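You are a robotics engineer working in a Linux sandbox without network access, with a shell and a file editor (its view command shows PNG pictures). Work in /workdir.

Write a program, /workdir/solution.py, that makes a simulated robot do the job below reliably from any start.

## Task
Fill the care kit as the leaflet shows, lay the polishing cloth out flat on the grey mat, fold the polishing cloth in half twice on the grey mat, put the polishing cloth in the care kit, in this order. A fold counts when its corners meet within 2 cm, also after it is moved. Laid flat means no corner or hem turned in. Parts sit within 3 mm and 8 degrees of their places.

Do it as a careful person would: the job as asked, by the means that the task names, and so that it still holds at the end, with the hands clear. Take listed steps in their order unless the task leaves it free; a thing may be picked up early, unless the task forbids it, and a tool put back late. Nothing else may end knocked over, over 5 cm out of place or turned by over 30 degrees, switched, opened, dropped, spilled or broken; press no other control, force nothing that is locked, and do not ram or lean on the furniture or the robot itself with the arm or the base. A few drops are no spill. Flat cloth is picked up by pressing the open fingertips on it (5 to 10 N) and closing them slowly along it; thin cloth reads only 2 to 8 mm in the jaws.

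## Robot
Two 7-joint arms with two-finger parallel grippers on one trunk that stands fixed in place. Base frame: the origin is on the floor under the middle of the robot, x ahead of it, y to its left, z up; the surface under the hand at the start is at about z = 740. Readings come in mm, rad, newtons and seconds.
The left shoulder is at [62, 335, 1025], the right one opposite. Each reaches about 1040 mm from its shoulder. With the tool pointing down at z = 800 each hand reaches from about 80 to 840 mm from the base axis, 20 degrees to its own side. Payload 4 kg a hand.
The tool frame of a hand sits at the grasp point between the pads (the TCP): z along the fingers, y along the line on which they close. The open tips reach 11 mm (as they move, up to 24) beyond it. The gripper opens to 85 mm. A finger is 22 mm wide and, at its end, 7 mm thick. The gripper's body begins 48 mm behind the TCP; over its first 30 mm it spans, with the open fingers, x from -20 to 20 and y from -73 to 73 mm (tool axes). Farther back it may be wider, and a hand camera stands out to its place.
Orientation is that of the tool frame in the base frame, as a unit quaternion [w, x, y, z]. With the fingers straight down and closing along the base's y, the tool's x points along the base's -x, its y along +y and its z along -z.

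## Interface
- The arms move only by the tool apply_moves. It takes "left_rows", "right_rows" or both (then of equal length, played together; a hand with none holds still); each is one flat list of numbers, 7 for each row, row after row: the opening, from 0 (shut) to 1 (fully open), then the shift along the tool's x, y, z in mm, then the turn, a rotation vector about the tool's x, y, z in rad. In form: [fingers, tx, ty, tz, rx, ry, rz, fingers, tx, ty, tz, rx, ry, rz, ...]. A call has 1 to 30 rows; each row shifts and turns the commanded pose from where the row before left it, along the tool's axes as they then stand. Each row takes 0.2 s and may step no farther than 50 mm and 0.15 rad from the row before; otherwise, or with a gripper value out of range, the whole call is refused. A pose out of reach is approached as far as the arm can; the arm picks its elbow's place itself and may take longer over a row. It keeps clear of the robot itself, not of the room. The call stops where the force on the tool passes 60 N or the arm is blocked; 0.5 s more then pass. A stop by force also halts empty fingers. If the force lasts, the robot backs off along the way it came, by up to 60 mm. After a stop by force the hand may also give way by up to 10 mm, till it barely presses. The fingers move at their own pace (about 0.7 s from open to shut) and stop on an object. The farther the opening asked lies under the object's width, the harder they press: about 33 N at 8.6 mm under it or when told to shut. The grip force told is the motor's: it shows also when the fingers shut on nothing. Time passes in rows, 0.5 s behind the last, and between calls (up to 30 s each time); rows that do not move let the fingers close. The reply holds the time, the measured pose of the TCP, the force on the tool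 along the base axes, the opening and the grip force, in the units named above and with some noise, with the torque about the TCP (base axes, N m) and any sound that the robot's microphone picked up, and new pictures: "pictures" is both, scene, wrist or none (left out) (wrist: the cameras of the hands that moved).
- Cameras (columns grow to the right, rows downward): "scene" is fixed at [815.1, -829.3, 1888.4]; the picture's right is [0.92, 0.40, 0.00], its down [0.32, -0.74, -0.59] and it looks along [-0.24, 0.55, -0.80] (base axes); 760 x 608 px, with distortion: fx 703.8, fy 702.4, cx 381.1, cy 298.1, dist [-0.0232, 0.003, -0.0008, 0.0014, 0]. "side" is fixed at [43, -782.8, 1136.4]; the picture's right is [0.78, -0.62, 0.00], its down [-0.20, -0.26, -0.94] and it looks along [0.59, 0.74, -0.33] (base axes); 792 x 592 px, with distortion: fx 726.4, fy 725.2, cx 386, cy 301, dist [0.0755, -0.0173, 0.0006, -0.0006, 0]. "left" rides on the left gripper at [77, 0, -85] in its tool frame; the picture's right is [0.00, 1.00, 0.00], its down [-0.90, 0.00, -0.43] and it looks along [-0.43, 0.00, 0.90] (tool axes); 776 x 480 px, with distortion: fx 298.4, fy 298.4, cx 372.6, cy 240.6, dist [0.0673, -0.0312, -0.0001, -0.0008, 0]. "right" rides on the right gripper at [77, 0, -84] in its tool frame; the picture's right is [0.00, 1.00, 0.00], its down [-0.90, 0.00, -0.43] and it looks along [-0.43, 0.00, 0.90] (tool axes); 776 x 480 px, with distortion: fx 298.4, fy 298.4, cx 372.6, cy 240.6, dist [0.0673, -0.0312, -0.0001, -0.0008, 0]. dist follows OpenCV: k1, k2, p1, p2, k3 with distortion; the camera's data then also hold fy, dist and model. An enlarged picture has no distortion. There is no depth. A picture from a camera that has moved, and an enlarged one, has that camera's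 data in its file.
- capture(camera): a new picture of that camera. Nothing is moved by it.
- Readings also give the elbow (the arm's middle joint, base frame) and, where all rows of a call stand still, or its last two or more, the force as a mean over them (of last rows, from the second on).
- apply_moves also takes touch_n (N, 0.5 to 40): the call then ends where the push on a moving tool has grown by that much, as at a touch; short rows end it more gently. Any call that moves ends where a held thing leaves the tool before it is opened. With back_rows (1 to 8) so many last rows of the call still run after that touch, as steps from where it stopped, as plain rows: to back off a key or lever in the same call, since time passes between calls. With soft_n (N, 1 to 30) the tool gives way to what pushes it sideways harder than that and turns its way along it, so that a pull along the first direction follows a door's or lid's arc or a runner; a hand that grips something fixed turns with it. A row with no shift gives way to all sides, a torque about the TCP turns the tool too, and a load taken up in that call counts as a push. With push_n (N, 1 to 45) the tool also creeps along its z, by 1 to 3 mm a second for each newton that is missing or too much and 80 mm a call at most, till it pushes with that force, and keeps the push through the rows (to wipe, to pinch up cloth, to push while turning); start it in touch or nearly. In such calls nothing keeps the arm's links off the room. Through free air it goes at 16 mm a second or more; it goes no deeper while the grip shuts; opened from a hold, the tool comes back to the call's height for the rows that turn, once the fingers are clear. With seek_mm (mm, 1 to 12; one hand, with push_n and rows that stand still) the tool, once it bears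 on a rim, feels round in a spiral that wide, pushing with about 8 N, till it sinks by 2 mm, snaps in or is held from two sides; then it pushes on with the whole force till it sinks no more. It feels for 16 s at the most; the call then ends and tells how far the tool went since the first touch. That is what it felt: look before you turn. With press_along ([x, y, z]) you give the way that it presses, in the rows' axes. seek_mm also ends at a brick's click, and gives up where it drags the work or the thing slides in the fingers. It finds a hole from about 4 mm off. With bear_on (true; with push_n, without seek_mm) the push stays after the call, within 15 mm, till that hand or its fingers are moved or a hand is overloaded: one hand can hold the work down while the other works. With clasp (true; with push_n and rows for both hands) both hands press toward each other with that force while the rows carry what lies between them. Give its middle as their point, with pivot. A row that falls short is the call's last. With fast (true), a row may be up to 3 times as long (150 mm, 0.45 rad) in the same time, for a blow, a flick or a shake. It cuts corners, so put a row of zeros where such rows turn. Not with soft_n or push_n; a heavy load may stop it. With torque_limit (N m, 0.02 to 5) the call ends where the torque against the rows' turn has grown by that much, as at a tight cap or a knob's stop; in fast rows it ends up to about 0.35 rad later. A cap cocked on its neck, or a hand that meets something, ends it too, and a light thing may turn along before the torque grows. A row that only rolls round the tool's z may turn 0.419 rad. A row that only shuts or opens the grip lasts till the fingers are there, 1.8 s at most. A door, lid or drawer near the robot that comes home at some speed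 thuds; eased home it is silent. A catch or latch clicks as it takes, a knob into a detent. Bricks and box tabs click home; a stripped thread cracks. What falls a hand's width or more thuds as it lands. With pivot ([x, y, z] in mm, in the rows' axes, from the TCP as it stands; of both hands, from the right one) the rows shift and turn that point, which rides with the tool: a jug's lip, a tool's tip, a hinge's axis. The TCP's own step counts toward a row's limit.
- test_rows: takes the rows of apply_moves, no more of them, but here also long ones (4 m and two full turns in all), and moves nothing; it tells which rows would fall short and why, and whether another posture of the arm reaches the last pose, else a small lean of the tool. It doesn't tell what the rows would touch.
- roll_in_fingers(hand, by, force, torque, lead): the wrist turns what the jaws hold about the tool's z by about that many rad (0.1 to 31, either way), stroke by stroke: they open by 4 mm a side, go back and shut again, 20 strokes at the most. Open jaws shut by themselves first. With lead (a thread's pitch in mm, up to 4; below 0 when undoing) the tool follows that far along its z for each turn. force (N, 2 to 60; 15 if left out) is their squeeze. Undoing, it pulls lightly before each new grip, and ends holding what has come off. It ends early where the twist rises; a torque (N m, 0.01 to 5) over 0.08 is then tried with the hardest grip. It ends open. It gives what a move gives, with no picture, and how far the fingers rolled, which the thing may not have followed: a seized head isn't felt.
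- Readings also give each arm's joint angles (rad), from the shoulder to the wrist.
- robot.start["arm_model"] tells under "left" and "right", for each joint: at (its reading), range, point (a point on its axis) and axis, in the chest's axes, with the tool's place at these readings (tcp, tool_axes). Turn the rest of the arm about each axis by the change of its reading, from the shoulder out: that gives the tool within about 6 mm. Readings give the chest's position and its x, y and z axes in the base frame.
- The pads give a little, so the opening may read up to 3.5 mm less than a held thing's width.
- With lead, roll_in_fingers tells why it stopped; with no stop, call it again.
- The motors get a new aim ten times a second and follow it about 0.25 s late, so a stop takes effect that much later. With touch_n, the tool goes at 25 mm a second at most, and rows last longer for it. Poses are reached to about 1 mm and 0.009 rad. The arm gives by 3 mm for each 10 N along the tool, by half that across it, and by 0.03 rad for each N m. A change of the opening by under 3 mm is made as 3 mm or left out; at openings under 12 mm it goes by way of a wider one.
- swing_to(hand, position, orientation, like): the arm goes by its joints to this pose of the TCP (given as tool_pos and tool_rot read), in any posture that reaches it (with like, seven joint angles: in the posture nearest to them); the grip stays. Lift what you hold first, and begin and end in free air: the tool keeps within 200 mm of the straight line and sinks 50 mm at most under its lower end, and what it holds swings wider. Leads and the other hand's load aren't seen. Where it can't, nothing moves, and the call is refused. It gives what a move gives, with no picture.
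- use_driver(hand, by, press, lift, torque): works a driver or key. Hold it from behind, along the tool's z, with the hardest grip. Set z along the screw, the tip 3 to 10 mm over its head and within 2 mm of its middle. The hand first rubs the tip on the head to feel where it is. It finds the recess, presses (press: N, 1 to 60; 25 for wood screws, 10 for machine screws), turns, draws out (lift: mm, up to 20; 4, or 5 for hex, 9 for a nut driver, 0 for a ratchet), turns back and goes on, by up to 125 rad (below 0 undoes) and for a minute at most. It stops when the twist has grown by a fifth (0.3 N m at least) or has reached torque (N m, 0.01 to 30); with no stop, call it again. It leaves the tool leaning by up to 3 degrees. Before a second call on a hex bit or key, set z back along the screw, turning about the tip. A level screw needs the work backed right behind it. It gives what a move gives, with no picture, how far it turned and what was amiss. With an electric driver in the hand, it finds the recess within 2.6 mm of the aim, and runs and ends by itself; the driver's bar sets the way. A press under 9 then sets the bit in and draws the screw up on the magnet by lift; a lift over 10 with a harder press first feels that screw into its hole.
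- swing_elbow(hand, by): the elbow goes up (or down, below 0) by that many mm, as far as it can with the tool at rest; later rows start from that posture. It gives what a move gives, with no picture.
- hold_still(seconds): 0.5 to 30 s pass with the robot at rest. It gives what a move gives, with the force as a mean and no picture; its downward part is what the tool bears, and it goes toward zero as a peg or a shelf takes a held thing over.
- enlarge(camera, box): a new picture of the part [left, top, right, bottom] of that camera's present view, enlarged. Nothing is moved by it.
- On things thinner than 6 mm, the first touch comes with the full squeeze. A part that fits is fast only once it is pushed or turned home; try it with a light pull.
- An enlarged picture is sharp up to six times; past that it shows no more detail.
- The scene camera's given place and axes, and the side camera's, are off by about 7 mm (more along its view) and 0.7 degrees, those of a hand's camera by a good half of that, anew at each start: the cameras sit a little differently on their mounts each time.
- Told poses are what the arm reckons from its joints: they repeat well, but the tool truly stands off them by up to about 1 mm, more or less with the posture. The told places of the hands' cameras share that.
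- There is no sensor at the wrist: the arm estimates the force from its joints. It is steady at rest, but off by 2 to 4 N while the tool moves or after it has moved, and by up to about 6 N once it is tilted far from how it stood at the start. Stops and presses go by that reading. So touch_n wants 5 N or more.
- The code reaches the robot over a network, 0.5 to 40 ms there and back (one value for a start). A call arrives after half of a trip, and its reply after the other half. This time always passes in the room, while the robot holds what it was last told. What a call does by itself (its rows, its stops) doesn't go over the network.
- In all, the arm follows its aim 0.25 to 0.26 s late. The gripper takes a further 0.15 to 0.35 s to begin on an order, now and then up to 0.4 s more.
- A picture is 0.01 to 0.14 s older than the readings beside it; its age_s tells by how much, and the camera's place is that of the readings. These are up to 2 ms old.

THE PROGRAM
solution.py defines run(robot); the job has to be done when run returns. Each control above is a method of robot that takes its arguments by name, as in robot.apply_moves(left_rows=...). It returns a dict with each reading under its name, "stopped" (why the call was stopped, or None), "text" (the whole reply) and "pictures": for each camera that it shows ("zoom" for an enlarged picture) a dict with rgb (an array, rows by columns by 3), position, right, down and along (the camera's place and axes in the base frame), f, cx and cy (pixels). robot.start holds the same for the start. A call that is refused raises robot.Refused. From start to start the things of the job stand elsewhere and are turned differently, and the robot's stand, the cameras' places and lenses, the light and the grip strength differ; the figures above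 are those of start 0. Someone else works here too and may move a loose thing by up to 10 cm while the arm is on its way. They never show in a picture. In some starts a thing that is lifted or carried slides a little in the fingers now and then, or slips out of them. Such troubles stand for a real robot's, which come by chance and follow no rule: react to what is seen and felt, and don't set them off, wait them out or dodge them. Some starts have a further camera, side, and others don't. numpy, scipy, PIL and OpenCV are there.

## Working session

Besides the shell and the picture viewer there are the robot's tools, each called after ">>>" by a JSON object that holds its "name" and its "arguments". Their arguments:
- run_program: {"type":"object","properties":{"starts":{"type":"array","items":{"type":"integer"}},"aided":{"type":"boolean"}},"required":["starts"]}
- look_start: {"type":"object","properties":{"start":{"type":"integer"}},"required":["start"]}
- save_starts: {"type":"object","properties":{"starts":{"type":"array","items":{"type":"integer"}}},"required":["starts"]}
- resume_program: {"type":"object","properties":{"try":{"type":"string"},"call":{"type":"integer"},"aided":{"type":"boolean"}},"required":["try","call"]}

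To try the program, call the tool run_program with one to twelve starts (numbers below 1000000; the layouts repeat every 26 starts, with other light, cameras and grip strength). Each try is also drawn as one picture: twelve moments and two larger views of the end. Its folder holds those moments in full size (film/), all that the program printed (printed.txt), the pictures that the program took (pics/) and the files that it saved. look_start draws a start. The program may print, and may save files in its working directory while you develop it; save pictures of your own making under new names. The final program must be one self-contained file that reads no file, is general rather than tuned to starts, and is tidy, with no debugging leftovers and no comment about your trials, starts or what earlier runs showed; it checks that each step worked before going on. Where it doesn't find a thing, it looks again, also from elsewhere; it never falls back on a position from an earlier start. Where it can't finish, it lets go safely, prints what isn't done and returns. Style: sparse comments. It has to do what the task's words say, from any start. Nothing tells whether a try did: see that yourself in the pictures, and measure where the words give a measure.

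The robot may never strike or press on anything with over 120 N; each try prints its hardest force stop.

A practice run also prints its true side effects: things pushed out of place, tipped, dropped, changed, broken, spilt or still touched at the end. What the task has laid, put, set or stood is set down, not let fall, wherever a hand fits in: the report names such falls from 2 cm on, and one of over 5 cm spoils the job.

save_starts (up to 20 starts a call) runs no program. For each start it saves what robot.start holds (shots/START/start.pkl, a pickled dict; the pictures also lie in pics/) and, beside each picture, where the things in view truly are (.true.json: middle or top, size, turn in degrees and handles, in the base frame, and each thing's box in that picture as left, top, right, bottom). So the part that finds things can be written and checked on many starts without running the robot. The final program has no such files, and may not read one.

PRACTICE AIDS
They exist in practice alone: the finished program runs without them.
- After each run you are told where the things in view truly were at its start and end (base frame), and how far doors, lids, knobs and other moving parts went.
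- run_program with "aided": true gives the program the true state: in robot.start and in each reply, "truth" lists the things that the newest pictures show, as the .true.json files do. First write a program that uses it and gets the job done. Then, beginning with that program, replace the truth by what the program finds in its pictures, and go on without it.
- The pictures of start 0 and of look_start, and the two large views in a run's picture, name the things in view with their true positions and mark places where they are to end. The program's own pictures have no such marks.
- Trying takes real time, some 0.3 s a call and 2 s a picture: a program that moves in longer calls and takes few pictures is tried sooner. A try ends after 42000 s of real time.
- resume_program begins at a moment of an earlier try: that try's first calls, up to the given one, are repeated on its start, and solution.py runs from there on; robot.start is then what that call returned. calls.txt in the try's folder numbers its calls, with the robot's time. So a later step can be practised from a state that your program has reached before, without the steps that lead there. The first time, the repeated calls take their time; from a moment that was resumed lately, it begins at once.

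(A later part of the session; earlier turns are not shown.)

```bash
cd /workdir; cat dev/spy.py dev/v0.py dev/e1.py dev/z1.py; diff src_v23/h_cloth.py src/h_cloth.py | head -220
```

```text
# ---- development only
import os, pickle, time
TRUTH = {}
np.set_printoptions(precision=1, suppress=True, linewidth=200)
def log(*a):
    with open("log.txt", "a") as f: print(*a, file=f)
def startno(): return int(re.search(r"start(\d+)", os.getcwd())[1])
def say(arms, tag, *hands):
    r = arms.reply
    log(f"[{arms.robot.n}] t={r['t']} {tag}", *[f"| {h[0]} p={r[h+'_tool_pos']} F={r[h+'_contact_force']} w={r[h+'_grip_width']} gf={r[h+'_finger_force']}" for h in hands])
def snap(arms, centre, half=170):
    c = arms.robot.start['pictures'].get('side')
    if c is None: return
    d = centre - c["position"]; z = d @ c["along"]; u, v = c["cx"] + c["f"] * d @ c["right"] / z, c["cy"] + c["f"] * d @ c["down"] / z
    k = half * c["f"] / z; H, W = c["rgb"].shape[:2]
    try: arms.robot.enlarge(camera='side', box=[int(max(0, u - k)), int(max(0, v - k * .78)), int(min(W, u + k)), int(min(H, v + k * .78))])
    except Exception as e: log('snap', e)
class Spy:
    def __init__(self, robot): self.robot, self.start, self.n, self.Refused = robot, robot.start, 0, robot.Refused; self.note(robot.start, 'start')
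    def note(self, r, name):
        for t in r.get("truth") or []: TRUTH[t["name"] + ("_top" if "top" in t else "")] = t
        extra = [l[:260] for l in r["text"].split("\n") if not l.startswith(("left_", "right_", "chest", "t:")) and "joints allow" not in l and l.strip() and name not in ('start', 'enlarge', 'capture')]
        if extra: log(f"    <{self.n}>", *extra)
        if r.get("pictures") and name != 'enlarge':
            slim = {k: v for k, v in r.items() if k != 'pictures'}
            slim['pictures'] = {c: {k: v for k, v in p.items() if k != 'rgb'} for c, p in r['pictures'].items()}
            pickle.dump((slim, dict(TRUTH)), open(f"r{self.n:03d}.pkl", "wb"))
    def __getattr__(self, name):
        def call(**kw):
            r = getattr(self.robot, name)(**kw); self.n += 1; self.note(r, name); return r
        return call
def resumed(robot, text):
    robot = Spy(robot); arms = Arms(robot)
    m = eval(re.search(r"cal (\[.*?\]) (\[.*?\])", text)[2]); M = eval(re.search(r"(\{'left.*?\})", text)[1], {'array': np.array})
    for h in HANDS: arms.mounts[h][:] = M[h]; arms.goal[h] = arms.goal[h]._replace(width=85 if arms.goal[h].width > 84 else arms.goal[h].width)
    log(text); mat = Frame(m[0] + 0.5, m[1], 0); return arms, Folder(arms, mat, Frame(mat.x + 92, mat.y - 322, 0))
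def snap(arms, centre, half=170, cam='side'):
    if cam not in CAMS:
        try: CAMS[cam] = arms.robot.capture(camera=cam)['pictures'][cam]
        except Exception: CAMS[cam] = None
    c = CAMS[cam]
    if c is None: return
    d = centre - c["position"]; z = d @ c["along"]; u, v = c["cx"] + c["f"] * d @ c["right"] / z, c["cy"] + c["f"] * d @ c["down"] / z
    k = half * c["f"] / z; H, W = c["rgb"].shape[:2]
    arms.robot.enlarge(camera=cam, box=[int(max(0, u - k)), int(max(0, v - k * .78)), int(min(W, u + k)), int(min(H, v + k * .78))])
CAMS = {}
def variant():
    """Counts the runs of this solution, so that several resumes in a row try several variants."""
    mine = int(os.path.basename(os.getcwd())[:3]) if os.path.basename(os.getcwd())[:3].isdigit() else 0
    return mine - FIRST
def edge_reach(view, point, across, along):
    chart = Chart(level(point, CLOTH), (30, 40), 0.5, bearing(-across))
    m = cloth_mask([view], chart)
    return [np.flatnonzero(m[:, int(80 + s * 2)]).max() * 0.5 - 30 for s in along]
def run(robot):
    arms, f = resumed(robot, CAL); log(os.getcwd(), variant())
    pull, press, width, inset = [(14, 2.0, 50, 6.2), (20, 1.0, 44, 7)][variant() % 2]
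    strip = f.look(azimuth=20)
    folded, free = strip.middle(0), strip.middle(2); across = unit(folded - free); az = bearing(across) - 90
    left = folded - across * (12 + pull * 0.35) + UP
    def L(s, z, w=width): return abreast({"left": left + across * s + UP * z}, az, 0, w)
    def R(s, z, w=width): return abreast({"right": free + across * s + UP * z}, az, 0, w)
    v = arms.look({**L(0, 70), **R(-10, 70)}, {**L(0, 14), **R(-25, 25)}); log('edge', edge_reach(v["right"], free, across, (-28, 0, 28)))
    arms.go(*(L(0, z) for z in (5, 0, -press, -press)), {**L(pull, -press), "rows": 4}, L(pull, -press))
    v = arms.look({"right": Pose()}, free=False); e = edge_reach(v["right"], free, across, (-28, 0, 28)); log('edge', e, cloth_truth()); say(arms, 'pulled', *HANDS)
    s = inset - (e[0] + e[2]) / 2
    def grip(z, w): return {**L(pull, min(z, -press), w), **R(s, z, w)}
    f.pinch(grip, width)
    v = arms.look({h: Pose() for h in HANDS}, free=False); f.overhang([v["right"]], free + across * s, az)
# ---- parts (aided experiment)
Part = namedtuple("Part", "name radius height grip socket")
PARTS = (Part("cleaner bottle", 14, 72, 30, 0), Part("polish tin", 22, 29, 21, 1), Part("black loupe", 16, 34, 21, 2), Part("link tube", 9, 58, 30, 3))
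def grasp(part, foot, axes, width):
    return Pose(foot + UP * part.grip - axes[:, 2] * (tip_length(2 * part.radius) - 1), axes, width)
def where(part):
    t = TRUTH[part.name]; return level(t["centre"], t["foot_top_z"][0])
def take_azimuth(hand, part, foot, others):
    best = None
    radial = bearing(foot - SHOULDER[hand])
    for lean in ((25,) if hand == "right" else (20, 30, 40)):
        for az in radial + np.arange(-90, 91, 10):
            axes = aim(az, lean); pose = grasp(part, foot, axes, 0)
            if not (in_reach(hand, pose) and in_reach(hand, pose._replace(place=pose.place + UP * 90))): continue
            room = 99
            for q, o in others:
                d = level(o - foot); along, across = d @ heading(az), abs(d @ heading(az + 90))
                wide = part.radius + (40 if q.height > part.grip + 25 else 20)
                back = 20 + max(0, q.height - part.grip) * math.tan(math.radians(lean))
                room = min(room, math.hypot(max(0, across - wide), max(0, along - 16, -along - back)) - q.radius)
            score = min(room, 25) - 0.05 * abs(az - radial) - 0.3 * lean
            if best is None or score > best[0]: best = score, axes, room
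    return best
def pick(arms, hand, part, axes):
    ahead = unit(level(axes[:, 0])); wide = 2 * part.radius + 16
    foot = where(part); pose = grasp(part, foot, axes, wide)
    high = Pose(level(pose.place - ahead * 75, TABLE + 135), axes, 85)
    arms.look({hand: Pose(level(arms.goal[hand].place, max(arms.goal[hand].place[2], TABLE + 135)))}, {hand: high}); say(arms, 'lookA', hand)
    for i in range(3):
        foot = where(part); pose = grasp(part, foot, axes, wide)
        arms.look({hand: Pose(level(pose.place - ahead * 15, TABLE + 115), axes, 85)})
        if norm(where(part) - foot) < 4: break
        log('MOVED', part.name, foot, where(part))
    arms.go({hand: pose._replace(place=level(pose.place, TABLE + part.height + 32))}, {hand: pose, "step": 15}, {hand: Pose()}); say(arms, 'down', hand)
    arms.go({hand: Pose(width=2 * part.radius + 3)}, {hand: Pose(width=2 * part.radius - 7), "rows": 2}, {hand: Pose(), "rows": 2}); say(arms, 'shut', hand)
    log('  ', part.name, foot, TRUTH[part.name]['centre'])
def carry(arms, hand, part, foot, axes, height):
    end = grasp(part, level(foot, TABLE + height), axes, None)
    return arms.look({hand: Pose(level(arms.goal[hand].place, end.place[2])), "step": 20}, {hand: end}, step=30, holding=[hand])
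def let_go(arms, hand, part):
    arms.go({hand: Pose(width=2 * part.radius + 9), "rows": 2}, {hand: Pose(), "rows": 2}, {hand: arms.moved(hand, UP * 30), "step": 15}, {hand: Pose(level(arms.goal[hand].place, TABLE + 135))})
def fill(arms, mat, kit):
    todo = list(PARTS); rest = {"left": Pose(mat.at(-150, 400, TABLE + 230), aim(0, 25), 85), "right": Pose(mat.at(-120, -200, TABLE + 220), aim(20, 25), 85)}
    for part in PARTS:
        others = [(q, where(q)) for q in todo if q is not part]
        plan = take_azimuth("right", part, where(part), others)
        if plan is None or plan[2] < 8:
            plan = take_azimuth("left", part, where(part), others); log('left plan', plan[0], plan[2])
            pick(arms, "left", part, plan[1])
            spot = level(mat.at(-130, 170), TABLE)
            C = np.array(TRUTH['polishing cloth']['own_corners'])
            carry(arms, "left", part, spot, aim(0, -math.degrees(math.asin(-plan[1][2, 0]))), 70 if others else 15)
            arms.go({"left": Pose(grasp(part, spot + UP * 8, arms.goal["left"].axes, None).place), "step": 25}, holding=["left"])
            arms.go({"left": arms.moved("left", -UP * 10), "step": 5}, touch_n=6); say(arms, 'set', "left")
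            let_go(arms, "left", part); arms.look({"left": rest["left"]}); log('  relay', spot, TRUTH[part.name])
            plan = take_azimuth("right", part, where(part), others)
        else: arms.go({"left": rest["left"]})
        pick(arms, "right", part, plan[1])
        axes = aim(50 + kit.yaw, 25); x, y, _ = SOCKETS[part.socket]; goal = kit.at(x, y, INSERT_TOP)
        high = 70 if others else 45
        carry(arms, "right", part, kit.at(-70, y), axes, high); log('  held', TRUTH[part.name], arms.goal["right"].place)
        arms.go({"right": grasp(part, kit.at(-70, y, INSERT_TOP + 12), axes, None)}, {"right": grasp(part, goal + UP * 12, axes, None)}, step=20, holding=["right"])
        arms.look({"right": grasp(part, goal + UP * 2.5, axes, None), "step": 6}, holding=["right"]); say(arms, 'over', "right")
        log('  over', goal, TRUTH[part.name]['centre'], TRUTH[part.name]['tilt'])
        arms.go({"right": Pose(), "rows": 8}, push_n=9, seek_mm=4, press_along=[float(v) for v in axes.T @ -UP]); say(arms, 'seek', "right")
        log('  depth', arms.pose("right").place - grasp(part, level(goal, KIT_FLOOR), axes, None).place)
        let_go(arms, "right", part); arms.look({"right": rest["right"]._replace(place=kit.at(-90, 0, TABLE + 150))}); log('  IN', goal, TRUTH[part.name])
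        todo.remove(part)
22,24c22,27
<     def look(self, *legs):
<         above = {hand: Pose(self.mat.at(-120, SIDE[hand] * 110, TABLE + 260), aim(0, 25), 85) for hand in HANDS}
<         return Outline(self.arms.look(*legs, above).values(), self.mat.at(z=CLOTH + 1))
---
>     def look(self, *legs, azimuth=0.0):
>         back = max(-120, 510 - self.mat.x)
>         above = {hand: Pose(self.mat.at(back, SIDE[hand] * 115, TABLE + 260), aim(0, 22), 85) for hand in HANDS}
>         views = self.arms.look(*legs, above)
>         self.arms.ease()
>         return Outline(views.values(), self.mat.at(z=CLOTH + 1), azimuth)
103,108c106,110
<     def tug(self, left, right, outward):
<         """Pulls two neighbouring corners apart and outward with the shut fingertips."""
<         across, lack = unit(left - right), max(0, CLOTH_SIZE + 1 - norm(left - right))
<         out = np.cross(across, UP) * np.sign(outward)
<         points = {hand: corner - out * 9 - across * SIDE[hand] * 11 for hand, corner in zip(HANDS, (left, right))}
<         axes = {hand: aim(0, least_lean(hand, points[hand] + out * 15 + UP * 30, 0, 12)) for hand in HANDS}
---
>     def stroke(self, strokes, depth=1.8):
>         """Draws the shut fingertips over the cloth; strokes: hand -> (start, shift)."""
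>         axes = {hand: aim(0, max(least_lean(hand, point + UP * 30, 0, 12) for point in (start, start + shift)))
>                 for hand, (start, shift) in strokes.items()}
>         rows = 3 + int(max(norm(shift) for _, shift in strokes.values()) / 10)
111,112c113,116
<             return {hand: touching(points[hand] + (across * SIDE[hand] * lack / 2 + out * abs(outward)) * share + UP * z, axes[hand], 0)
<                     for hand in HANDS}
---
>             return {hand: touching(start + shift * share + UP * z, axes[hand], 0) for hand, (start, shift) in strokes.items()}
> 
>         self.arms.go(at(0, 25), {**at(0, -depth), "step": 9}, at(0, -depth), {**at(1, -depth), "rows": rows}, at(1, -depth),
>                      {**at(1, 25), "step": 10})
114c118,131
<         self.arms.go(at(0, 25), {**at(0, -1.8), "step": 9}, at(0, -1.8), {**at(1, -1.8), "rows": 5}, at(1, -1.8), {**at(1, 25), "step": 10})
---
>     def tug(self, cloth, ahead):
>         """Pulls the far (1) or near (-1) corners outward, each by what its two sides lack."""
>         left, right = cloth.ends(ahead)
>         across, lack = unit(left - right), max(0, CLOTH_SIZE + 1 - norm(left - right))
>         out = np.cross(across, UP) * ahead
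>         self.stroke({hand: (corner - out * 9 - across * SIDE[hand] * 11,
>                             across * SIDE[hand] * lack / 2 + out * np.clip(CLOTH_SIZE - 2 - length, 2, 24))
>                      for hand, corner, length in zip(HANDS, (left, right), cloth.lengths[[0, 2]])})
> 
>     def untuck(self, cloth, corner, on_top):
>         """A corner turned under rolls out when the cloth over it is drawn inward; one turned over is drawn outward."""
>         due, gap = cloth.missing(corner)
>         hand = HANDS[corner > 1]
>         self.stroke({hand: (due + gap * 1.7, -gap * 1.7) if on_top else (due + gap * 2 + unit(gap) * 20, gap * 2 + unit(gap) * 12)})
165,167c182,185
<         """Tugs the ripples out of a cloth that lies open."""
<         for _ in range(4):
<             if not cloth.is_open() or abs(self.mat.local(cloth.corners)).max() > MAT_HALF:
---
>         """Works the ripples and turned corners out of a cloth that lies open."""
>         untucked = 0
>         for _ in range(7):
>             if not cloth.is_open() or abs(self.mat.local(cloth.corners)).max() > MAT_HALF + 10:
169,170c187,193
<             if cloth.lengths[3] < 290 or cloth.lengths[[0, 2]].min() < 284:
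<                 self.tug(*cloth.ends(1), 12)
---
>             gaps = [norm(cloth.missing(corner)[1]) for corner in range(4)]
>             blunt = [corner for corner in range(4) if gaps[corner] > 12 and not cloth.is_sharp(corner)]
>             if blunt and cloth.area > 0.9 and cloth.lengths.min() > 255 and untucked < 3:
>                 self.untuck(cloth, blunt[0], untucked == 1)
>                 untucked += 1
>             elif cloth.lengths[3] < 290:
>                 self.tug(cloth, 1)
172c195,197
<                 self.tug(*cloth.ends(-1), -3)
---
>                 self.tug(cloth, -1)
>             elif cloth.lengths.min() < 287:
>                 self.tug(cloth, 1 if self.mat.local(cloth.corners)[:, 0].min() < -172 else -1)
202,203c227,228
<         self.arms.go(grip(length + lead, length + 6, 0), grip(length - 4, length - 24, 0.2), grip(length / 2 + 2, 0.43 * length, 0.55),
<                      grip(15, 10, 1), {**grip(0, 4, 1), "step": 10}, step=25, holding=HANDS)
---
>         self.arms.go(grip(length + lead, length + 6, 0), grip(length + lead * 0.55, length - 16, 0.1), grip(length - 4, length - 26, 0.2),
>                      grip(length / 2 + 2, 0.43 * length, 0.55), grip(15, 10, 1), {**grip(0, 4, 1), "step": 10}, step=20, holding=HANDS)
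226c251
<     def fold_once(self, cloth, width=36, upright=5, taut=137.5):
---
>     def fold_once(self, cloth, width=42, shift=0.0, taut=137.5):
231,232c256,258
<         points = {"left": far - way * 13, "right": near + way * 13}
<         leans = {"left": least_lean("left", points["left"] + UP * 100, bearing(way), 10), "right": upright}
---
>         points = {hand: point + np.cross(way, UP) * shift for hand, point in zip(HANDS, (far - way * 13, near + way * 13))}
>         lean = least_lean("left", points["left"] + UP * 100, bearing(way), 10)
>         leans = {"left": lean, "right": max(5, lean - 22)}
250c276
<         return self.look({hand: arms.moved(hand, vec(0, SIDE[hand] * 80, 40)) for hand in HANDS})
---
>         return self.look({hand: arms.moved(hand, vec(0, SIDE[hand] * 80, 40)) for hand in HANDS}, azimuth=drag + 90)
258c284
<     def fold_twice(self, strip, width=50, gap=28, rise=45, inward=12, inset=20, hover=2.5, left_width=42):
---
>     def fold_twice(self, strip, width=42, bare=0.0, inset=6.2, bearing_laid=45, lead=80):
261,262c287
<         Pressing fingers drag the upper layer only, so at the open side they just start a ridge;
<         lifting the folded side then raises the lower layer into it.
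---
>         Pressing fingers drag only the layer they touch, so at the open side they take the lower one by its bare hem.
268c293
<         left, right = folded - across * 12 + UP, free + across * inset + UP
---
>         left, right = folded - across * 12 + UP, free + across * inset
271,272c296
<             return {**abreast({"left": left + UP * z}, azimuth, 0, w),
<                     **abreast({"right": right + UP * z}, azimuth, 0, gap + (width - gap) * max(0, w - 13) / (left_width - 13))}
---
>             return abreast({"left": left + UP * z, "right": right + UP * z}, azimuth, 0, w)
274,275c298,299
<         def ridge(w):
<             return abreast({"right": right + UP * hover}, azimuth, 0, w)
---
>         def push(inward, z):
>             return abreast({"right": right + across * inward + UP * z}, azimuth, 0, width)
277,281c301,307
<         self.pinch(grip, left_width, grip(70, left_width))
<         top = left + UP * rise - across * inward
<         arms.go(ridge(gap), ridge(gap), {**abreast({"left": top}, azimuth), "step": 12}, ridge(gap), holding=["left"])
<         self.note("tent")
<         views = arms.look(*(ridge(w) for w in np.linspace(gap, 13, 3)[1:]), ridge(0), ridge(0), holding=HANDS)
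---
>         approach = [grip(70, width)]
>         if bare:
>             approach += [{**grip(20, width), **push(9, 14)}, {**push(9, -0.3), "step": 7}, push(9, -0.3), {**push(9 + bare, -0.3), "rows": 3},
>                          push(9 + bare, -0.3), push(9 + bare, 10)]
>         if not self.pinch(grip, width, *approach):
>             raise Slipped("the strip was missed")
>         views = arms.look({"right": Pose()}, free=False)
283,285c309,310
<         half, length = norm(top - right) / 2, (CLOTH_SIZE - width) / 2
<         arms.go(*(abreast(either_side(level(top + right) / 2 + UP * (CLOTH + z), azimuth, half), azimuth) for z in (rise + 15, length + 15)),
<                 step=22, holding=HANDS)
---
>         half, length = norm(left - right) / 2, (CLOTH_SIZE - width) / 2
>         arms.go({hand: arms.moved(hand, vec(-25, 0, length + 15)) for hand in HANDS}, step=25, holding=HANDS)
287,289c312,314
<         end = vec(np.clip(560, mat.x - 150, mat.x - 20), np.clip(0, mat.y - 90, mat.y + 90), CLOTH)
<         self.lay_square(end, 0, half, length, 48, 44, 22)
<         return self.look()
---
>         centre = vec(np.clip(590, mat.x - 85, mat.x - 20), np.clip(20, mat.y - 85, mat.y + 85), CLOTH)
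>         self.lay_square(centre - heading(bearing_laid) * (length - 75), bearing_laid, half, length, lead, 44, 22)
>         return self.look(azimuth=bearing_laid)
294,299c319,349
<     def stow(self, square, pin=40, slant=-6, tilt=28):
<         """Takes the open end, so that the corners stay together: one finger pins it, the other ploughs it up."""
<         arms, kit, width = self.arms, self.kit, pin + 12
<         fold = square.sides[1][20:-20]
<         azimuth = bearing(fold[-1] - fold[0]) + 90
<         frame = Frame(*square.centre[:2], azimuth)
---
>     def excess(self, square):
>         """How far the loose corners stand out beyond a true quarter, lengthwise and sideways, and the frame for that."""
>         point, along = square.line(1)
>         frame = Frame(*point[:2], bearing(along) + 90)
>         x, y = frame.local(square.points).T
>         far, right = x[y < y.min() + 35].max(), y[x > x.max() - 35].min()
>         return frame, far, right, far - CLOTH_SIZE / 2, y[x > x.max() - 35].max() - right - CLOTH_SIZE / 2
> 
>     def shove(self, hand, edge, azimuth, distance):
>         """Ploughs an edge toward the robot with the fingertips' lowest corners on the ground."""
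>         axes = aim(azimuth, least_lean(hand, edge + heading(azimuth) * 20 + UP * 50, azimuth, 14))
> 
>         def at(x, z):
>             return {hand: touching(edge + heading(azimuth) * (x + 4.5) + UP * z, axes, 12)}
> 
>         self.arms.go(at(8, 45), {**at(8, -1), "step": 12}, at(8, -1), {**at(-distance, -1), "step": 4}, at(-distance, -1),
>                      at(5 - distance, 0), {**at(10 - distance, 30), "step": 12})
> 
>     def square_up(self, square):
>         frame, far, right, long, wide = self.excess(square)
>         self.shove("right", frame.at(far, right + 13), frame.yaw, max(long, 0) + 2)
>         self.note("along")
>         self.arms.go({"right": Pose(self.mat.at(-120, -160, TABLE + 200), aim(0, 22))})
>         self.shove("left" if frame.yaw > 25 else "right", frame.at(CLOTH_SIZE / 2 - 14, right), frame.yaw - 90, max(wide, 0) + 2)
>         return self.look(self.lifted(40), azimuth=square.azimuth)
> 
>     def stow(self, square, side=0, pin=46, half=61):
>         """One finger of each hand pins the square while the other ploughs its folded edge up against it."""
>         arms, kit, width = self.arms, self.kit, pin + 14
>         point, across = square.line(side)
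>         frame = Frame(*point[:2], bearing(across) + 90)
301,302c351
<         sides = {hand: SIDE[hand] * ((SIDE[hand] * y)[x > x.max() - 55].max() - 15) for hand in HANDS}
<         pins = {hand: frame.at(x[abs(y - side) < 16].max() - pin, side) for hand, side in sides.items()}
---
>         centre = (y[x < pin].min() + y[x < pin].max()) / 2
305c354,355
<             return abreast({hand: point + heading(azimuth) * w / 2 + UP * (z + 0.5) for hand, point in pins.items()}, azimuth, slant, w)
---
>             tilt = min(14, math.degrees(math.asin(3 / max(w, 3))))
>             return abreast(either_side(frame.at(pin - w / 2, centre, CLOTH + z), frame.yaw, half), frame.yaw, tilt, w)
307,308c357
<         wide = {hand: pose._replace(place=pose.place + heading(azimuth + 90) * SIDE[hand] * 25) for hand, pose in grip(110, width).items()}
<         if not self.pinch(grip, width, wide, grip(35, width)):
---
>         if not self.pinch(grip, width, abreast(either_side(frame.at(0, centre, CLOTH + 110), frame.yaw, half + 25), frame.yaw, 0, width), grip(35, width)):
311,312c360,361
<         length, half = CLOTH_SIZE / 2 - pin, norm(pins["left"] - pins["right"]) / 2
<         arms.go({hand: arms.moved(hand, vec(-50, 0, length + 42)) for hand in HANDS}, step=30, holding=HANDS)
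---
>         length = CLOTH_SIZE / 2 - pin
>         arms.go({hand: arms.moved(hand, heading(frame.yaw) * 40 + UP * (length + 42)) for hand in HANDS}, step=30, holding=HANDS)
314c363
<         self.lay_square(kit.at(-184, 0, KIT_FLOOR + 1), kit.yaw, half, length, 25, tilt, 45)
---
>         self.lay_square(kit.at(-192, 0, KIT_FLOOR + 1), kit.yaw, half, length, 30, 28, 45)
316c365
<         return Outline([arms.look({"right": Pose()})["right"]], kit.at(-150, 0, KIT_FLOOR + 4))
---
>         return Outline([arms.look({"right": Pose()})["right"]], kit.at(-150, 0, KIT_FLOOR + 4), kit.yaw)
```

View /workdir/start0/pics/000_scene.png

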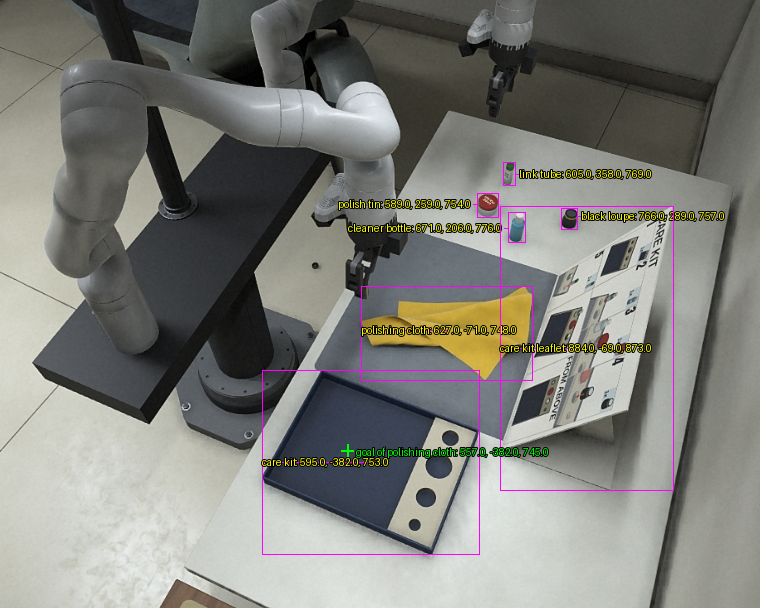

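```bash
cd /workdir; ls -la --time-style=full-iso dev | awk '{print $5,$7,$9}' | sort -k2 | cut -c1-60; for f in x3 x4 x5 x6; do echo "== $f"; cut -c1-230 dev/$f.py; done
```

```text
  
852 05:56:37.219009627 mont.py
397 05:57:07.507008267 truth.py
57 06:06:55.782981848 last.sh
1445 06:18:07.346951689 x1.py
487 06:30:09.902919240 crop.py
1353 06:31:09.474916564 x2.py
4392 06:45:09.495626879 x3.py
6294 07:40:02.222730967 x4.py
1792 08:06:56.971934302 x5.py
7120 08:28:06.048602721 x6.py
932 08:42:01.730563928 x7.py
6941 09:21:00.197158793 x8.py
9033 09:42:28.263157650 core0.py
7734 09:42:28.264035367 x9.py
3793 10:12:04.407989265 y1.py
702 10:15:53.878988479 y2.py
587 10:21:28.746295956 t1.py
846 10:22:50.929519594 t2.py
5272 10:25:58.346283849 z1.py
10066 10:25:58.350283849 z2.py
1968 10:25:58.354283848 spy.py
259 11:07:59.536052209 lg.sh
4802 11:11:15.094161843 z3.py
1118 12:23:54.337966074 folds.py
1869 12:29:21.695646178 off.py
917 12:30:42.581887831 t4.py
911 12:32:45.385966439 t3.py
780 12:36:01.110894419 t5.py
742 12:36:58.921930839 t6.py
1404 14:28:17.885630894 top.py
1762 14:52:53.745564615 v2.py
139 14:52:53.755378940 v1.py
594 15:06:19.588514088 t7.py
928 15:35:46.609449071 sq.py
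904 15:43:29.062753211 rel.py
1222 15:47:19.875262601 ik.py
4096 15:49:23.921412366 ..
2684 15:49:23.955186079 w0.py
974 15:49:23.957412365 w1.py
135 15:49:23.961412364 mk.sh
1529 15:49:23.993412363 fake.py
1931 15:49:49.809834284 t8.py
1261 16:33:29.521293555 v0.py
379 16:33:29.526418438 mkr.sh
4096 16:33:29.528560739 .
1417 16:33:29.530768481 e1.py
== x3

def held(g):
    if min(g.r[h+'_grip_width'] for h in HANDS)<0.2: print('MISSED'); raise SystemExit
def over(M): return {h:(M+V(-60,S[h]*120,240),aim(0,25)) for h in HANDS}
def pass1(g,M,dist):
    C=g.cloth(); P={};R={}
    for h,i,b in (('left',3,deg(C[2]-C[3])-4),('right',2,deg(C[0]-C[2])-19)):
        d=V(math.cos(math.radians(b)),math.sin(math.radians(b)),0)
        P[h]=C[i]+d*dist; P[h][2]=741
        az=-12*S[h]; R[h]=aim(az,max(10,need(h,P[h],az)))
    pinch2(g,P,R,30,pre=[{h:(at(P[h]+UP*120,R[h]),R[h],30/85) for h in HANDS}],pics='wrist'); held(g)
    R={h:aim(-25*S[h],25) for h in HANDS}; half=150-dist*.75
    def both(x,z,half=half): return {h:(at(M+V(x,S[h]*half,z),R[h]),R[h]) for h in HANDS}
    g.go({h:(g.cmd[h][0]+V(-10,0,40),) for h in HANDS},both(-60,220,110),both(-150,320),step=45); g.show('up')
    g.go(both(-150,280),both(-60,150),both(20,60),both(75,14),{**both(90,6),'step':10},step=35); g.show('laid')
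    release(g,then=[over(M)],pictures='wrist'); return view(g,M,'pass1')
def pass2(g,M,C,dist=27,w=26):
    P={};R={};D={}
    for h,i,a,b in (('left',0,1,3),('right',1,0,2)):
        d=unit(C[a]-C[i]); d=V(*(Rot.from_euler('z',45*S[h],degrees=True).apply(d))[:2],0)
        P[h]=C[i]+d*dist; P[h][2]=741; R[h]=aim(deg(d),15); D[h]=unit(C[a]-C[i])*V(1,1,0)*w*.3
    pinch2(g,P,R,w,draw=D,pre=[{h:(at(P[h]+UP*80,R[h]),R[h],w/85) for h in HANDS}],pics='wrist'); held(g)
    half=np.linalg.norm(tip(g,'left')-tip(g,'right'))/2; print('half',half)
    def both(x,z,l): return {h:(at(M+V(x,S[h]*half,z),aim(-45*S[h],l)),aim(-45*S[h],l)) for h in HANDS}
    g.go({h:(g.cmd[h][0]+V(10,0,40),) for h in HANDS},both(-50,200,25),both(100,310,45),step=45); g.show('up')
    g.snap('side',M+V(60,0,150),260); g.cloth('hang')
    g.go(both(100,275,45),both(10,150,35),both(-70,60,25),both(-140,14,15),{**both(-160,5,15),'step':10},step=35,pictures='wrist'); g.show('laid')
    release(g,then=[over(M)],pictures='wrist'); return view(g,M,'pass2')
def fold1(g,M,C,w=26):
    far,near=(C[2]+C[3])/2,(C[0]+C[1])/2; d=unit((far-near)*V(1,1,0)); az=deg(d)
    P={'left':far-d*16,'right':near+d*16}
    for h in HANDS: P[h][2]=741
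    l=max(5,need('left',P['left']+V(0,-90,150),az)); R={'left':aim(az,l),'right':aim(az,l+10)}; print('lean',l)
    pinch2(g,P,R,w,pre=[{'right':(at(P['right']+V(0,-100,120),R['right']),R['right']),'left':(at(P['left']+V(0,100,150),R['left']),R['left'])},{h:(at(P[h]+UP*80,R[h]),R[h],w/85) for h in HANDS}],pics='wrist'); held(g)
    half=np.linalg.norm(P['left']-P['right'])/2-1
    def both(y,z,t): 
        Q={'left':tilt(aim(0,l),(1,0,0),-t),'right':tilt(aim(0,l+10),(1,0,0),-t)}
        return {h:(at(M+V(-35+S[h]*half,y,z),Q[h]),Q[h]) for h in HANDS}
    g.go({h:(g.cmd[h][0]+V(0,0,140),) for h in HANDS},both(-100,160,0),step=35); g.show('up')
    g.snap('side',M+V(-35,-60,80),230); g.cloth('hang')
    g.go(both(-90,135,0),both(-30,80,10),both(30,30,20),both(65,10,25),{**both(75,5,25),'step':10},step=25,pictures='wrist'); g.show('laid')
    release(g,20,then=[{'left':(g.cmd['left'][0]+V(0,80,140),),'right':(g.cmd['right'][0]+V(0,-100,140),)},over(M)],pictures='wrist'); return view(g,M,'fold1')
def sides(az,t=0): return {h:tilt(aim(az-90*S[h],25),(math.sin(math.radians(az)),-math.cos(math.radians(az)),0),t) for h in HANDS}
def fold2(g,M,C,w=26):
    far,near=(C[2]+C[3])/2,(C[0]+C[1])/2; d=unit((far-near)*V(1,1,0)); az=deg(d); n=V(-d[1],d[0],0)
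    mid=(far+near)/2; P={'right':mid+n*16,'left':mid+n*(146-16)}
    for h in HANDS: P[h][2]=742
    R=sides(az)
    pinch2(g,P,R,w,pre=[{h:(at(P[h]+UP*80,R[h]),R[h],w/85) for h in HANDS}],pics='wrist'); held(g)
    half=np.linalg.norm(P['left']-P['right'])/2-1
    def both(x,z,t): return {h:(at(M+V(x,S[h]*half,z),Q),Q) for h,Q in sides(0,t).items()}
    g.go({h:(g.cmd[h][0]+V(0,0,140),) for h in HANDS},both(45,160,10),step=35); g.show('up')
    g.snap('side',M+V(20,0,80),200); g.cloth('hang')
    g.go(both(35,135,10),both(-25,80,15),both(-85,30,20),both(-120,10,25),{**both(-130,6,25),'step':10},step=25,pictures='wrist'); g.show('laid')
    release(g,20,then=[{h:(g.cmd[h][0]+V(0,S[h]*60,140),) for h in HANDS}],pictures='wrist'); return view(g,M,'fold2')
def run(robot):
    g=Rig(robot); g.cams=robot.start['pictures']; M=V(*g.truth['grey mat_top']['top'])
    g.face()
    C=pass1(g,M,32 if startno()%2 else 45)
    C=pass2(g,M,C)
    C=fold1(g,M,C)
    C=fold2(g,M,C)
== x4
def dirv(a): return V(math.cos(math.radians(a)),math.sin(math.radians(a)),0)
def held(g,H=HANDS):
    if min(g.r[h+'_grip_width'] for h in H)<0.2: print('MISSED'); raise SystemExit
def over(M): return {h:(M+V(-60,S[h]*120,240),aim(0,25)) for h in HANDS}
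def unpinch(g,P,R,w,press=2.4,n=4,then=(),shift=None,**kw):
    path={}
    for h in P:
        d=shift[h] if shift else V(0,0,0)
        path[h]=[(at(P[h]+UP*z,R[h]),R[h],0) for z in (3,-press,-press)]
        path[h]+=[(at(P[h]-UP*press+d*x/w,R[h],x),R[h],x/85) for x in [*np.linspace(0,w,n+1)[1:],w,w]]
        path[h]+=[(at(P[h]+d+UP*z,R[h],w),R[h],w/85) for z in (3,12,30)]
    g.play(path); g.show('unpinched',list(P))
    if then: g.go(*then,**kw)
def pull(g): return (g.r['right_contact_force'][1]-g.r['left_contact_force'][1])/2
def pass1(g,M,var):
    C=g.cloth(); a=deg(C[2]-C[3]); P={};R={};AZ={};E={}
    # direction of the far edge, from each corner inward
    E['left']=a+30; E['right']=deg(C[0]-C[2])-19-45
    if var=='edge':
        w=26; P['left']=C[3]+dirv(E['left'])*34+dirv(E['left']-90)*10; P['right']=C[2]+dirv(E['right'])*24+dirv(E['right']+90)*10
        AZ={'left':E['left']+90,'right':E['right']-90}; fin={'left':0,'right':0}; half=106; back=10
    elif var=='edge2':
        w=26; P['left']=C[3]+dirv(E['left'])*24+dirv(E['left']-90)*11; P['right']=C[2]+dirv(E['right'])*22+dirv(E['right']+90)*10
        AZ={'left':E['left']+90,'right':E['right']-90}; fin={'left':0,'right':0}; half=110; back=10
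    else:
        w=30; P['left']=C[3]+dirv(a-4)*30; P['right']=C[2]+dirv(E['right']+45)*30
        AZ={'left':a+90-8,'right':E['right']-90+20}; fin={'left':-38,'right':20}; half=116; back=21
    for h in HANDS: P[h][2]=741; R[h]=aim(AZ[h],max(10,need(h,P[h],AZ[h])))
    print('az',AZ)
    pinch2(g,P,R,w,pre=[{h:(at(P[h]+UP*120,R[h]),R[h],w/85) for h in HANDS}],pics='wrist'); held(g)
    R={h:aim(fin[h],20) for h in HANDS}
    def both(x,z,half): return {h:(at(M+V(x,S[h]*half,z),R[h]),R[h]) for h in HANDS}
    g.go({h:(g.cmd[h][0]+V(-10,0,40),) for h in HANDS},both(-60,220,half-10),both(-130,335,half-6),{**both(-130,335,half-6),'n':3},step=45); g.show('up')
    f0=pull(g); half-=6
    for i in range(9):
        half+=2.5; g.go(both(-130,335,half),{**both(-130,335,half),'n':2}); print('  half',half,'pull %.1f'%(pull(g)-f0),g.r['left_grip_width'],g.r['right_grip_width'])
        if pull(g)-f0>4: break
    g.snap('side',M+V(-120,0,190),260); g.cloth('hang')
    x=150-back-25
    g.go(both(-130,295,half),both(-30,150,half),both(50,60,half),both(x-12,16,half),{**both(x,6,half),'step':10},step=35); g.show('laid')
    unpinch(g,{h:M+V(x,S[h]*half,1) for h in HANDS},R,w+6,shift={h:V(0,S[h]*(w+6)/2,0) for h in HANDS},then=[over(M)],pictures='wrist')
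    return view(g,M,'pass1')
def stroke(g,M,C):
    c=C.mean(0); c[2]=741
    for h,o,i in (('left','right',3),('right','left',2)):
        d=dirv(45*S[h]); tipp=C[i].copy(); tipp[2]=741
        A=tipp-d*290; Ra=aim(-30*S[o],15); Rs=aim(-45*S[h],max(10,need(h,tipp+d*20,-45*S[h])))
        p0=tipp-d*110
        g.go({o:(at(A+UP*30,Ra),Ra,0),h:(at(p0+UP*30,Rs),Rs,0)},{o:(at(A-UP*3,Ra),),h:(at(p0-UP*1.0,Rs),),'step':10},{h:(at(p0-UP*1.0,Rs),),'n':2}); g.show('stroke0')
        g.go({h:(at(tipp+d*25-UP*1.0,Rs),),'step':14}); g.show('stroke1')
        g.go({k:(g.cmd[k][0]+UP*50,) for k in HANDS},step=25)
    g.go(over(M),pictures='wrist'); return view(g,M,'stroke')
def fold1(g,M,C,w=26):
    far,near=(C[2]+C[3])/2,(C[0]+C[1])/2; d=unit((far-near)*V(1,1,0)); az=deg(d)
    P={'left':near+d*286,'right':near+d*13}
    for h in HANDS: P[h][2]=741
    l=max(5,need('left',P['left']+V(0,-90,150),az)); R={'left':aim(az,l),'right':aim(az,l)}; print('lean',l)
    pinch2(g,P,R,w,pre=[{'right':(at(P['right']+V(0,-100,120),R['right']),R['right']),'left':(at(P['left']+V(0,100,150),R['left']),R['left'])},{h:(at(P[h]+UP*80,R[h]),R[h],w/85) for h in HANDS}]); held(g)
    half=np.linalg.norm(P['left']-P['right'])/2
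    def both(y,z,t):
        Q={h:tilt(aim(0,l),(1,0,0),-t) for h in HANDS}
        return {h:(at(M+V(-15+S[h]*half,y,z),Q[h]),Q[h]) for h in HANDS}
    g.go({h:(g.cmd[h][0]+V(0,0,140),) for h in HANDS},both(-70,150,0),step=35); g.show('up')
    g.go(both(-65,130,0),both(-5,80,15),both(45,30,35),both(70,8,45),{**both(78,3,45),'step':10},step=25); g.show('laid')
    B={h:g.cmd[h][0] for h in HANDS}
    g.go({**{h:(B[h]+UP*3,None,12/85) for h in HANDS},'n':3},{**{h:(B[h]+V(0,30,22),) for h in HANDS},'step':12},{'left':(B['left']+V(0,80,140),),'right':(B['right']+V(0,-60,140),)},over(M),pictures='wrist')
    return view(g,M,'fold1')
def trial(g,M,C,kind,s):
    h='right'; d=unit((C[2]-C[1])*V(1,1,0)); n=V(-d[1],d[0],0); az=deg(d)
    ed=[(C[1]+C[2])/2,(C[0]+C[3])/2]; top=max(ed,key=lambda p:p@n); low=min(ed,key=lambda p:p@n)
    E=top+d*s; E[2]=742; mode,w,press=kind; draw=V(0,0,0)
    if mode=='along': P=E+n*11; R=aim(az+90,10)
    if mode=='half': P=E+n*2; R=aim(az+90,10)
    if mode=='doze':
        P=E+n*(w/2-4-(top-low)@n); R=tilt(aim(az,0),d,-math.degrees(2/w)); draw=n*w/2
    if mode=='drag':
        P=E+n*(w/2-4-(top-low)@n); R=tilt(aim(az,0),d,-math.degrees(2/w)); draw=-n*w/2*0
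    if mode=='across': P=E+n*(w/2+10); R=aim(az,0)
    print('TRIAL',kind,s)
    pinch2(g,{h:P},{h:R},w,press=press,draw={h:draw},pre=[{h:(at(P+UP*60,R),R,w/85)}])
    g.go({h:(g.cmd[h][0]+UP*45,)},step=15); g.show('lift',[h])
    g.snap('scene',P+UP*20,110); g.go({h:(g.cmd[h][0],)},pictures='wrist')
    g.go({h:(g.cmd[h][0]-UP*38,)},step=15)
    unpinch(g,{h:P+draw},{h:R},w,shift={h:-draw})
    g.go({h:(g.cmd[h][0]+UP*60,)})
KINDS=[[('along',30,5),('doze',40,3),('along',60,3)],
       [('doze',30,3),('half',30,3),('along',30,9)],
       [('half',50,4),('across',40,4),('drag',50,3)],
       [('along',80,4),('doze',60,4),('half',30,7)],
       [('drag',30,4),('along',44,7),('doze',24,5)],
       [('along',30,1.5),('doze',40,7),('across',70,6)]]
def run(robot):
    g=Rig(robot); g.cams=robot.start['pictures']; M=V(*g.truth['grey mat_top']['top']); k=(startno()//26)%6
    g.face()
    C=pass1(g,M,['edge','edge2','diag'][k%3])
    C=stroke(g,M,C)
    C=fold1(g,M,C)
    g.go({'left':(M+V(-60,330,260),)})
    for kind,s in zip(KINDS[k],(0,-85,85)):
        trial(g,M,C,kind,s)
    g.go(over(M),pictures='wrist'); view(g,M,'end')
== x5
def edge(p,R,w):
    # TCP that puts the lowest edge of the fingertips at p
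    x=R[:,0]*(-1 if R[2,0]>0 else 1)
    return V(*p)-R[:,2]*ext(w)-x*11*(abs(R[2,0])>0.03)
def trial(g,M,kind,s):
    h='right'; print('TRIAL',kind,s); mode,w,f=kind
    E=V(540+s,-131-(8 if abs(s)<10 else 4),742); n=V(0,1,0)
    if mode=='push':
        P=E+n*16; R=aim(90,0)
        g.go({h:(at(P+UP*60,R,w),R,w/85)},{h:(at(P+UP*1,R,w),),'step':20},{h:(at(P+UP*1,R,w),),'n':2})
        z=[0,0,0,0,0,0]
        g.r=g.robot.apply_moves(right_rows=[w/85,*z]*6,push_n=f); g.show('push',[h])
        rows=[]
        for x in np.linspace(w,0,int(w/3.2)+1)[1:]: rows+=[x/85,*z]
        g.r=g.robot.apply_moves(right_rows=rows+[0,*z],push_n=f); g.show('shut',[h])
        g.cmd[h]=(g.pose(h)[0],R); g.grip[h]=0
    else:
        R=aim(90,25)
        if mode=='back':
            g.go({h:(edge(E+n*14+UP*50,R,w),R,w/85)},{h:(edge(E+n*14-UP*1.2,R,w),),'step':15},{h:(edge(E+n*14-UP*1.2,R,w),),'n':2},{h:(edge(E+n*28-UP*1.2,R,w),),'n':3},{h:(edge(E+n*28-UP*1.2,R,w),),'n':2},{h:(edge(E+n*26+UP*12,R,w
        P=E+n*(5 if mode=='back' else 1)-UP
        g.go({h:(edge(P+UP*14,R,w),R,w/85)},pictures='wrist')
        path=[(edge(P+UP*z,R,w),R,w/85) for z in (5,0,-f,-f)]+[(edge(P-UP*f,R,x),R,x/85) for x in [*np.linspace(w,0,6)[1:],0]]
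        g.play({h:path}); g.show('pinch',[h])
    g.go({h:(g.cmd[h][0]+UP*35,)},step=12); g.show('lift',[h])
    g.snap('side',E+UP*15,90); g.cloth()
    g.go({h:(g.cmd[h][0]-UP*28,)},{h:(None,None,30/85),'n':3},{h:(g.cmd[h][0]+UP*20,)},step=15)
K=[[('push',30,8),('back',26,2.6)],[('push',44,20),('rim',30,3)],[('back',30,2.6),('push',60,10)]]
def run(robot):
    g,M=resumed(robot); g.cloth()
    for kind,s in zip(K[runno()%3],(-65,65)): trial(g,M,kind,s)
== x6
def held(g,H=HANDS):
    if min(g.r[h+'_grip_width'] for h in H)<0.2: print('MISSED'); raise SystemExit
def over(M): return {h:(M+V(-60,S[h]*120,240),aim(0,25)) for h in HANDS}
def unpinch(g,P,R,w,press=2.4,n=4,then=(),shift=None,**kw):
    path={}
    for h in P:
        d=shift[h] if shift else V(0,0,0)
        path[h]=[(at(P[h]+UP*z,R[h]),R[h],0) for z in (3,-press,-press)]
        path[h]+=[(at(P[h]-UP*press+d*x/w,R[h],x),R[h],x/85) for x in [*np.linspace(0,w,n+1)[1:],w,w]]
        path[h]+=[(at(P[h]+d+UP*z,R[h],w),R[h],w/85) for z in (3,12,30)]
    g.play(path); g.show('unpinched',list(P))
    if then: g.go(*then,**kw)
def pinch3(g,P,R,w,press,pre=(),step=5):
    H=list(P); g.go(*pre,{h:(at(P[h]+UP*14,R[h],w),R[h],w/85) for h in H}); path={}
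    for h in H:
        path[h]=[(at(P[h]+UP*z,R[h],w),R[h],w/85) for z in (5,0,-press[h]/2,-press[h],-press[h])]
        path[h]+=[(at(P[h]-UP*press[h],R[h],x),R[h],x/85) for x in [*np.linspace(w,0,int(w/step)+1)[1:],0]]
    g.play(path); g.show('pinch',H)
    g.go({**{h:(at(P[h]-UP*1.5,R[h]),) for h in H},'n':2},{**{h:(at(P[h]-UP*1.5,R[h]),) for h in H},'n':2}); g.show('eased',H)
def pull(g): return (g.r['right_contact_force'][1]-g.r['left_contact_force'][1])/2
def pass1(g,M,wide):
    C=g.cloth(); a=deg(C[2]-C[3]); P={};R={};AZ={};E={}
    E['left']=a+30; E['right']=deg(C[0]-C[2])-19-45
    w=26; P['left']=C[3]+dirv(E['left'])*26+dirv(E['left']-90)*11; P['right']=C[2]+dirv(E['right'])*25+dirv(E['right']+90)*11
    AZ={'left':E['left']+90,'right':E['right']-90}; half=112; back=10
    for h in HANDS: P[h][2]=741; R[h]=aim(AZ[h],max(10,need(h,P[h],AZ[h])))
    pinch2(g,P,R,w,pre=[{h:(at(P[h]+UP*120,R[h]),R[h],w/85) for h in HANDS}]); held(g)
    R={h:aim(0,20) for h in HANDS}
    def both(x,z,half): return {h:(at(M+V(x,S[h]*half,z),R[h]),R[h]) for h in HANDS}
    g.go({h:(g.cmd[h][0]+V(-10,0,40),) for h in HANDS},both(-70,220,half-10),both(-170,305,half-6),{**both(-170,305,half-6),'n':3},step=45); g.show('up')
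    f0=pull(g); half-=6
    for i in range(9):
        half+=3; g.go(both(-170,305,half),{**both(-170,305,half),'n':2})
        if pull(g)-f0>3: break
    print('half',half); x=128
    g.go(both(-165,275,half),both(-60,170,half),both(40,70,half),both(x-25,16,half),{**both(x,6,half),'step':10},step=35); g.show('laid')
    unpinch(g,{h:M+V(x,S[h]*half,1) for h in HANDS},R,wide,shift={h:V(0,S[h]*wide/2,0) for h in HANDS},then=[over(M)],pictures='wrist')
    return view(g,M,'pass1')
def fold1(g,M,C,w=26):
    near=(C[0]+C[1])/2; e=unit((C[0]-C[1])*V(1,1,0)); d=unit(V(e[1],-e[0],0)+unit(((C[2]+C[3])/2-near)*V(1,1,0))); az=deg(d)
    P={'left':near+d*284,'right':near+d*13}
    for h in HANDS: P[h][2]=741
    l=max(5,need('left',P['left']+V(0,-90,150),az)); R={'left':aim(az,l),'right':aim(az,l)}; print('lean',l)
    pinch2(g,P,R,w,pre=[{'right':(at(P['right']+V(0,-100,120),R['right']),R['right']),'left':(at(P['left']+V(0,100,150),R['left']),R['left'])},{h:(at(P[h]+UP*80,R[h]),R[h],w/85) for h in HANDS}]); held(g)
    half=np.linalg.norm(P['left']-P['right'])/2
    def both(y,z,t):
        Q={h:tilt(aim(0,l),(1,0,0),-t) for h in HANDS}
        return {h:(at(M+V(-15+S[h]*half,y,z),Q[h]),Q[h]) for h in HANDS}
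    g.go({h:(g.cmd[h][0]+V(0,0,140),) for h in HANDS},both(-70,150,0),step=35); g.show('up')
    g.go(both(-65,130,0),both(-5,80,15),both(50,30,35),both(80,8,45),{**both(90,3,45),'step':10},step=25); g.show('laid')
    B={h:g.cmd[h][0] for h in HANDS}
    g.go({**{h:(B[h]+UP*3,None,12/85) for h in HANDS},'n':3},{**{h:(B[h]+V(0,30,22),) for h in HANDS},'step':12},{'left':(B['left']+V(0,80,140),),'right':(B['right']+V(0,-60,140),)},over(M),pictures='wrist')
    return view(g,M,'fold1')
def yellow(g,h,z=742):
    c=g.r['pictures'][h]; a=c['rgb'].astype(int); m=((np.minimum(a[...,0],a[...,1])-a[...,2])>0.4*a.max(2))&(a.max(2)>60)
    m=cv2.morphologyEx(m.astype(np.uint8),cv2.MORPH_OPEN,np.ones((3,3)))
    k=max(cv2.findContours(m,cv2.RETR_EXTERNAL,cv2.CHAIN_APPROX_NONE)[0],key=cv2.contourArea).astype(float)
    u=cv2.undistortPoints(k,np.array([[c['f'],0,c['cx']],[0,c['fy'],c['cy']],[0,0,1]]),np.array(c['dist']))[:,0]
    d=u[:,:1]*c['right']+u[:,1:]*c['down']+c['along']; return c['position']+d*((z-c['position'][2])/d[:,2:])
def fold2(g,M,C,w,press,lr):
    far,near=(C[2]+C[3])/2,(C[0]+C[1])/2; d=unit((far-near)*V(1,1,0)); az=deg(d); n=V(-d[1],d[0],0)
    mid=(far+near)/2; P={'right':mid+n*14,'left':V(mid[0]-d[1]*130,M[1]+90-8,0)}
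    for h in HANDS: P[h][2]=742
    def sides(az,t=0): return {h:tilt(aim(az-90*S[h],lr if h=='right' else 50-lr),(math.sin(math.radians(az)),-math.cos(math.radians(az)),0),t) for h in HANDS}
    R=sides(az)
    pinch3(g,P,R,w,{'left':press*.7,'right':press},pre=[{h:(at(P[h]+UP*80,R[h]),R[h],w/85) for h in HANDS}]); held(g)
    half=np.linalg.norm(P['left']-P['right'])/2
    def both(x,z,t): return {h:(at(M+V(x,10+S[h]*half,z),Q),Q) for h,Q in sides(0,t).items()}
    g.go({h:(g.cmd[h][0]+V(0,0,135),) for h in HANDS},both(60,150,0),step=35); g.show('up')
    g.snap('side',M+V(40,0,80),180); g.cloth('hang')
    g.go(both(55,125,0),both(-5,75,-15*SG),both(-60,30,-35*SG),both(-90,9,-45*SG),{**both(-100,4,-45*SG),'step':10},step=25); g.show('laid')
    B={h:g.cmd[h][0] for h in HANDS}
    g.go({**{h:(B[h]+UP*3,None,14/85) for h in HANDS},'n':3},{**{h:(B[h]+V(-30,0,22),) for h in HANDS},'step':12},{h:(B[h]+V(-30,S[h]*60,140),) for h in HANDS},{'left':(M+V(-60,300,240),aim(0,25)),'right':(M+V(-120,0,200),aim(0,25
    return view(g,M,'fold2')
SG=-1
def transfer(g,M,C,kind):
    mode,w,press,inset=kind; h='right'; o=yellow(g,h,744); K=M+V(-58,-322,5)
    far=C.mean(0); o=o+V(*(far-o[np.argmax(o[:,0]-o[:,1])])[:2],0)*0
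    y0,y1=np.percentile(o[:,1],[3,97]); ym=(y0+y1)/2; print('outline',o.min(0).round(),o.max(0).round())
    if mode=='mid':
        x0=o[abs(o[:,1]-ym)<15][:,0].min(); P=V(x0+inset,ym,744); R=aim(0,15); Q=lambda l:aim(0,l); d=V(-1,0,0); L=150-inset
        end=K+d*(L-75+5)
    else:
        c=o[np.argmin(o[:,0]-o[:,1])]; P=V(*(c+dirv(-45)*inset)[:2],744); R=aim(-45,15); Q=lambda l:aim(-45,l); d=dirv(135); L=205-inset
        end=K+d*(L-103+5)
    pinch3(g,{h:P},{h:R},w,{h:press},pre=[{h:(at(P+UP*80,R),R,w/85)}]); held(g,[h])
    def one(s,z,l): return {h:(at(end-d*s+UP*z,Q(l)),Q(l))}
    g.go({h:(g.cmd[h][0]+UP*(L+25)-d*40,)},one(L+10,L+35,15),step=35); g.show('up',[h]); g.snap('side',K+V(40,0,80),180); g.cloth('hang')
    g.go(one(L+8,L-15,15),one(L*.6,L*.5,15),one(30,25,15),{**one(0,8,15),'step':10},step=25); g.show('laid',[h])
    unpinch(g,{h:end+UP*4},{h:Q(15)},w,press=3,then=[{h:(K+V(-50,0,200),aim(0,25))}],pictures='wrist'); view(g,K,'kit')
VAR=[(32,(26,11,25),('mid',26,4,12)),(40,(36,11,25),('mid',30,12,14)),(32,(26,16,25),('corner',30,10,25)),
     (40,(36,7,25),('mid',40,16,16)),(32,(26,11,12),('corner',40,4,25)),(40,(44,16,12),('mid',26,8,8))]
def run(robot):
    g=Rig(robot); g.cams=robot.start['pictures']; M=V(*g.truth['grey mat_top']['top']); v=VAR[(startno()//26)%6]; print(v)
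    g.face()
    C=pass1(g,M,v[0])
    C=fold1(g,M,C)
    C=fold2(g,M,C,*v[1])
    transfer(g,M,C,v[2])
```

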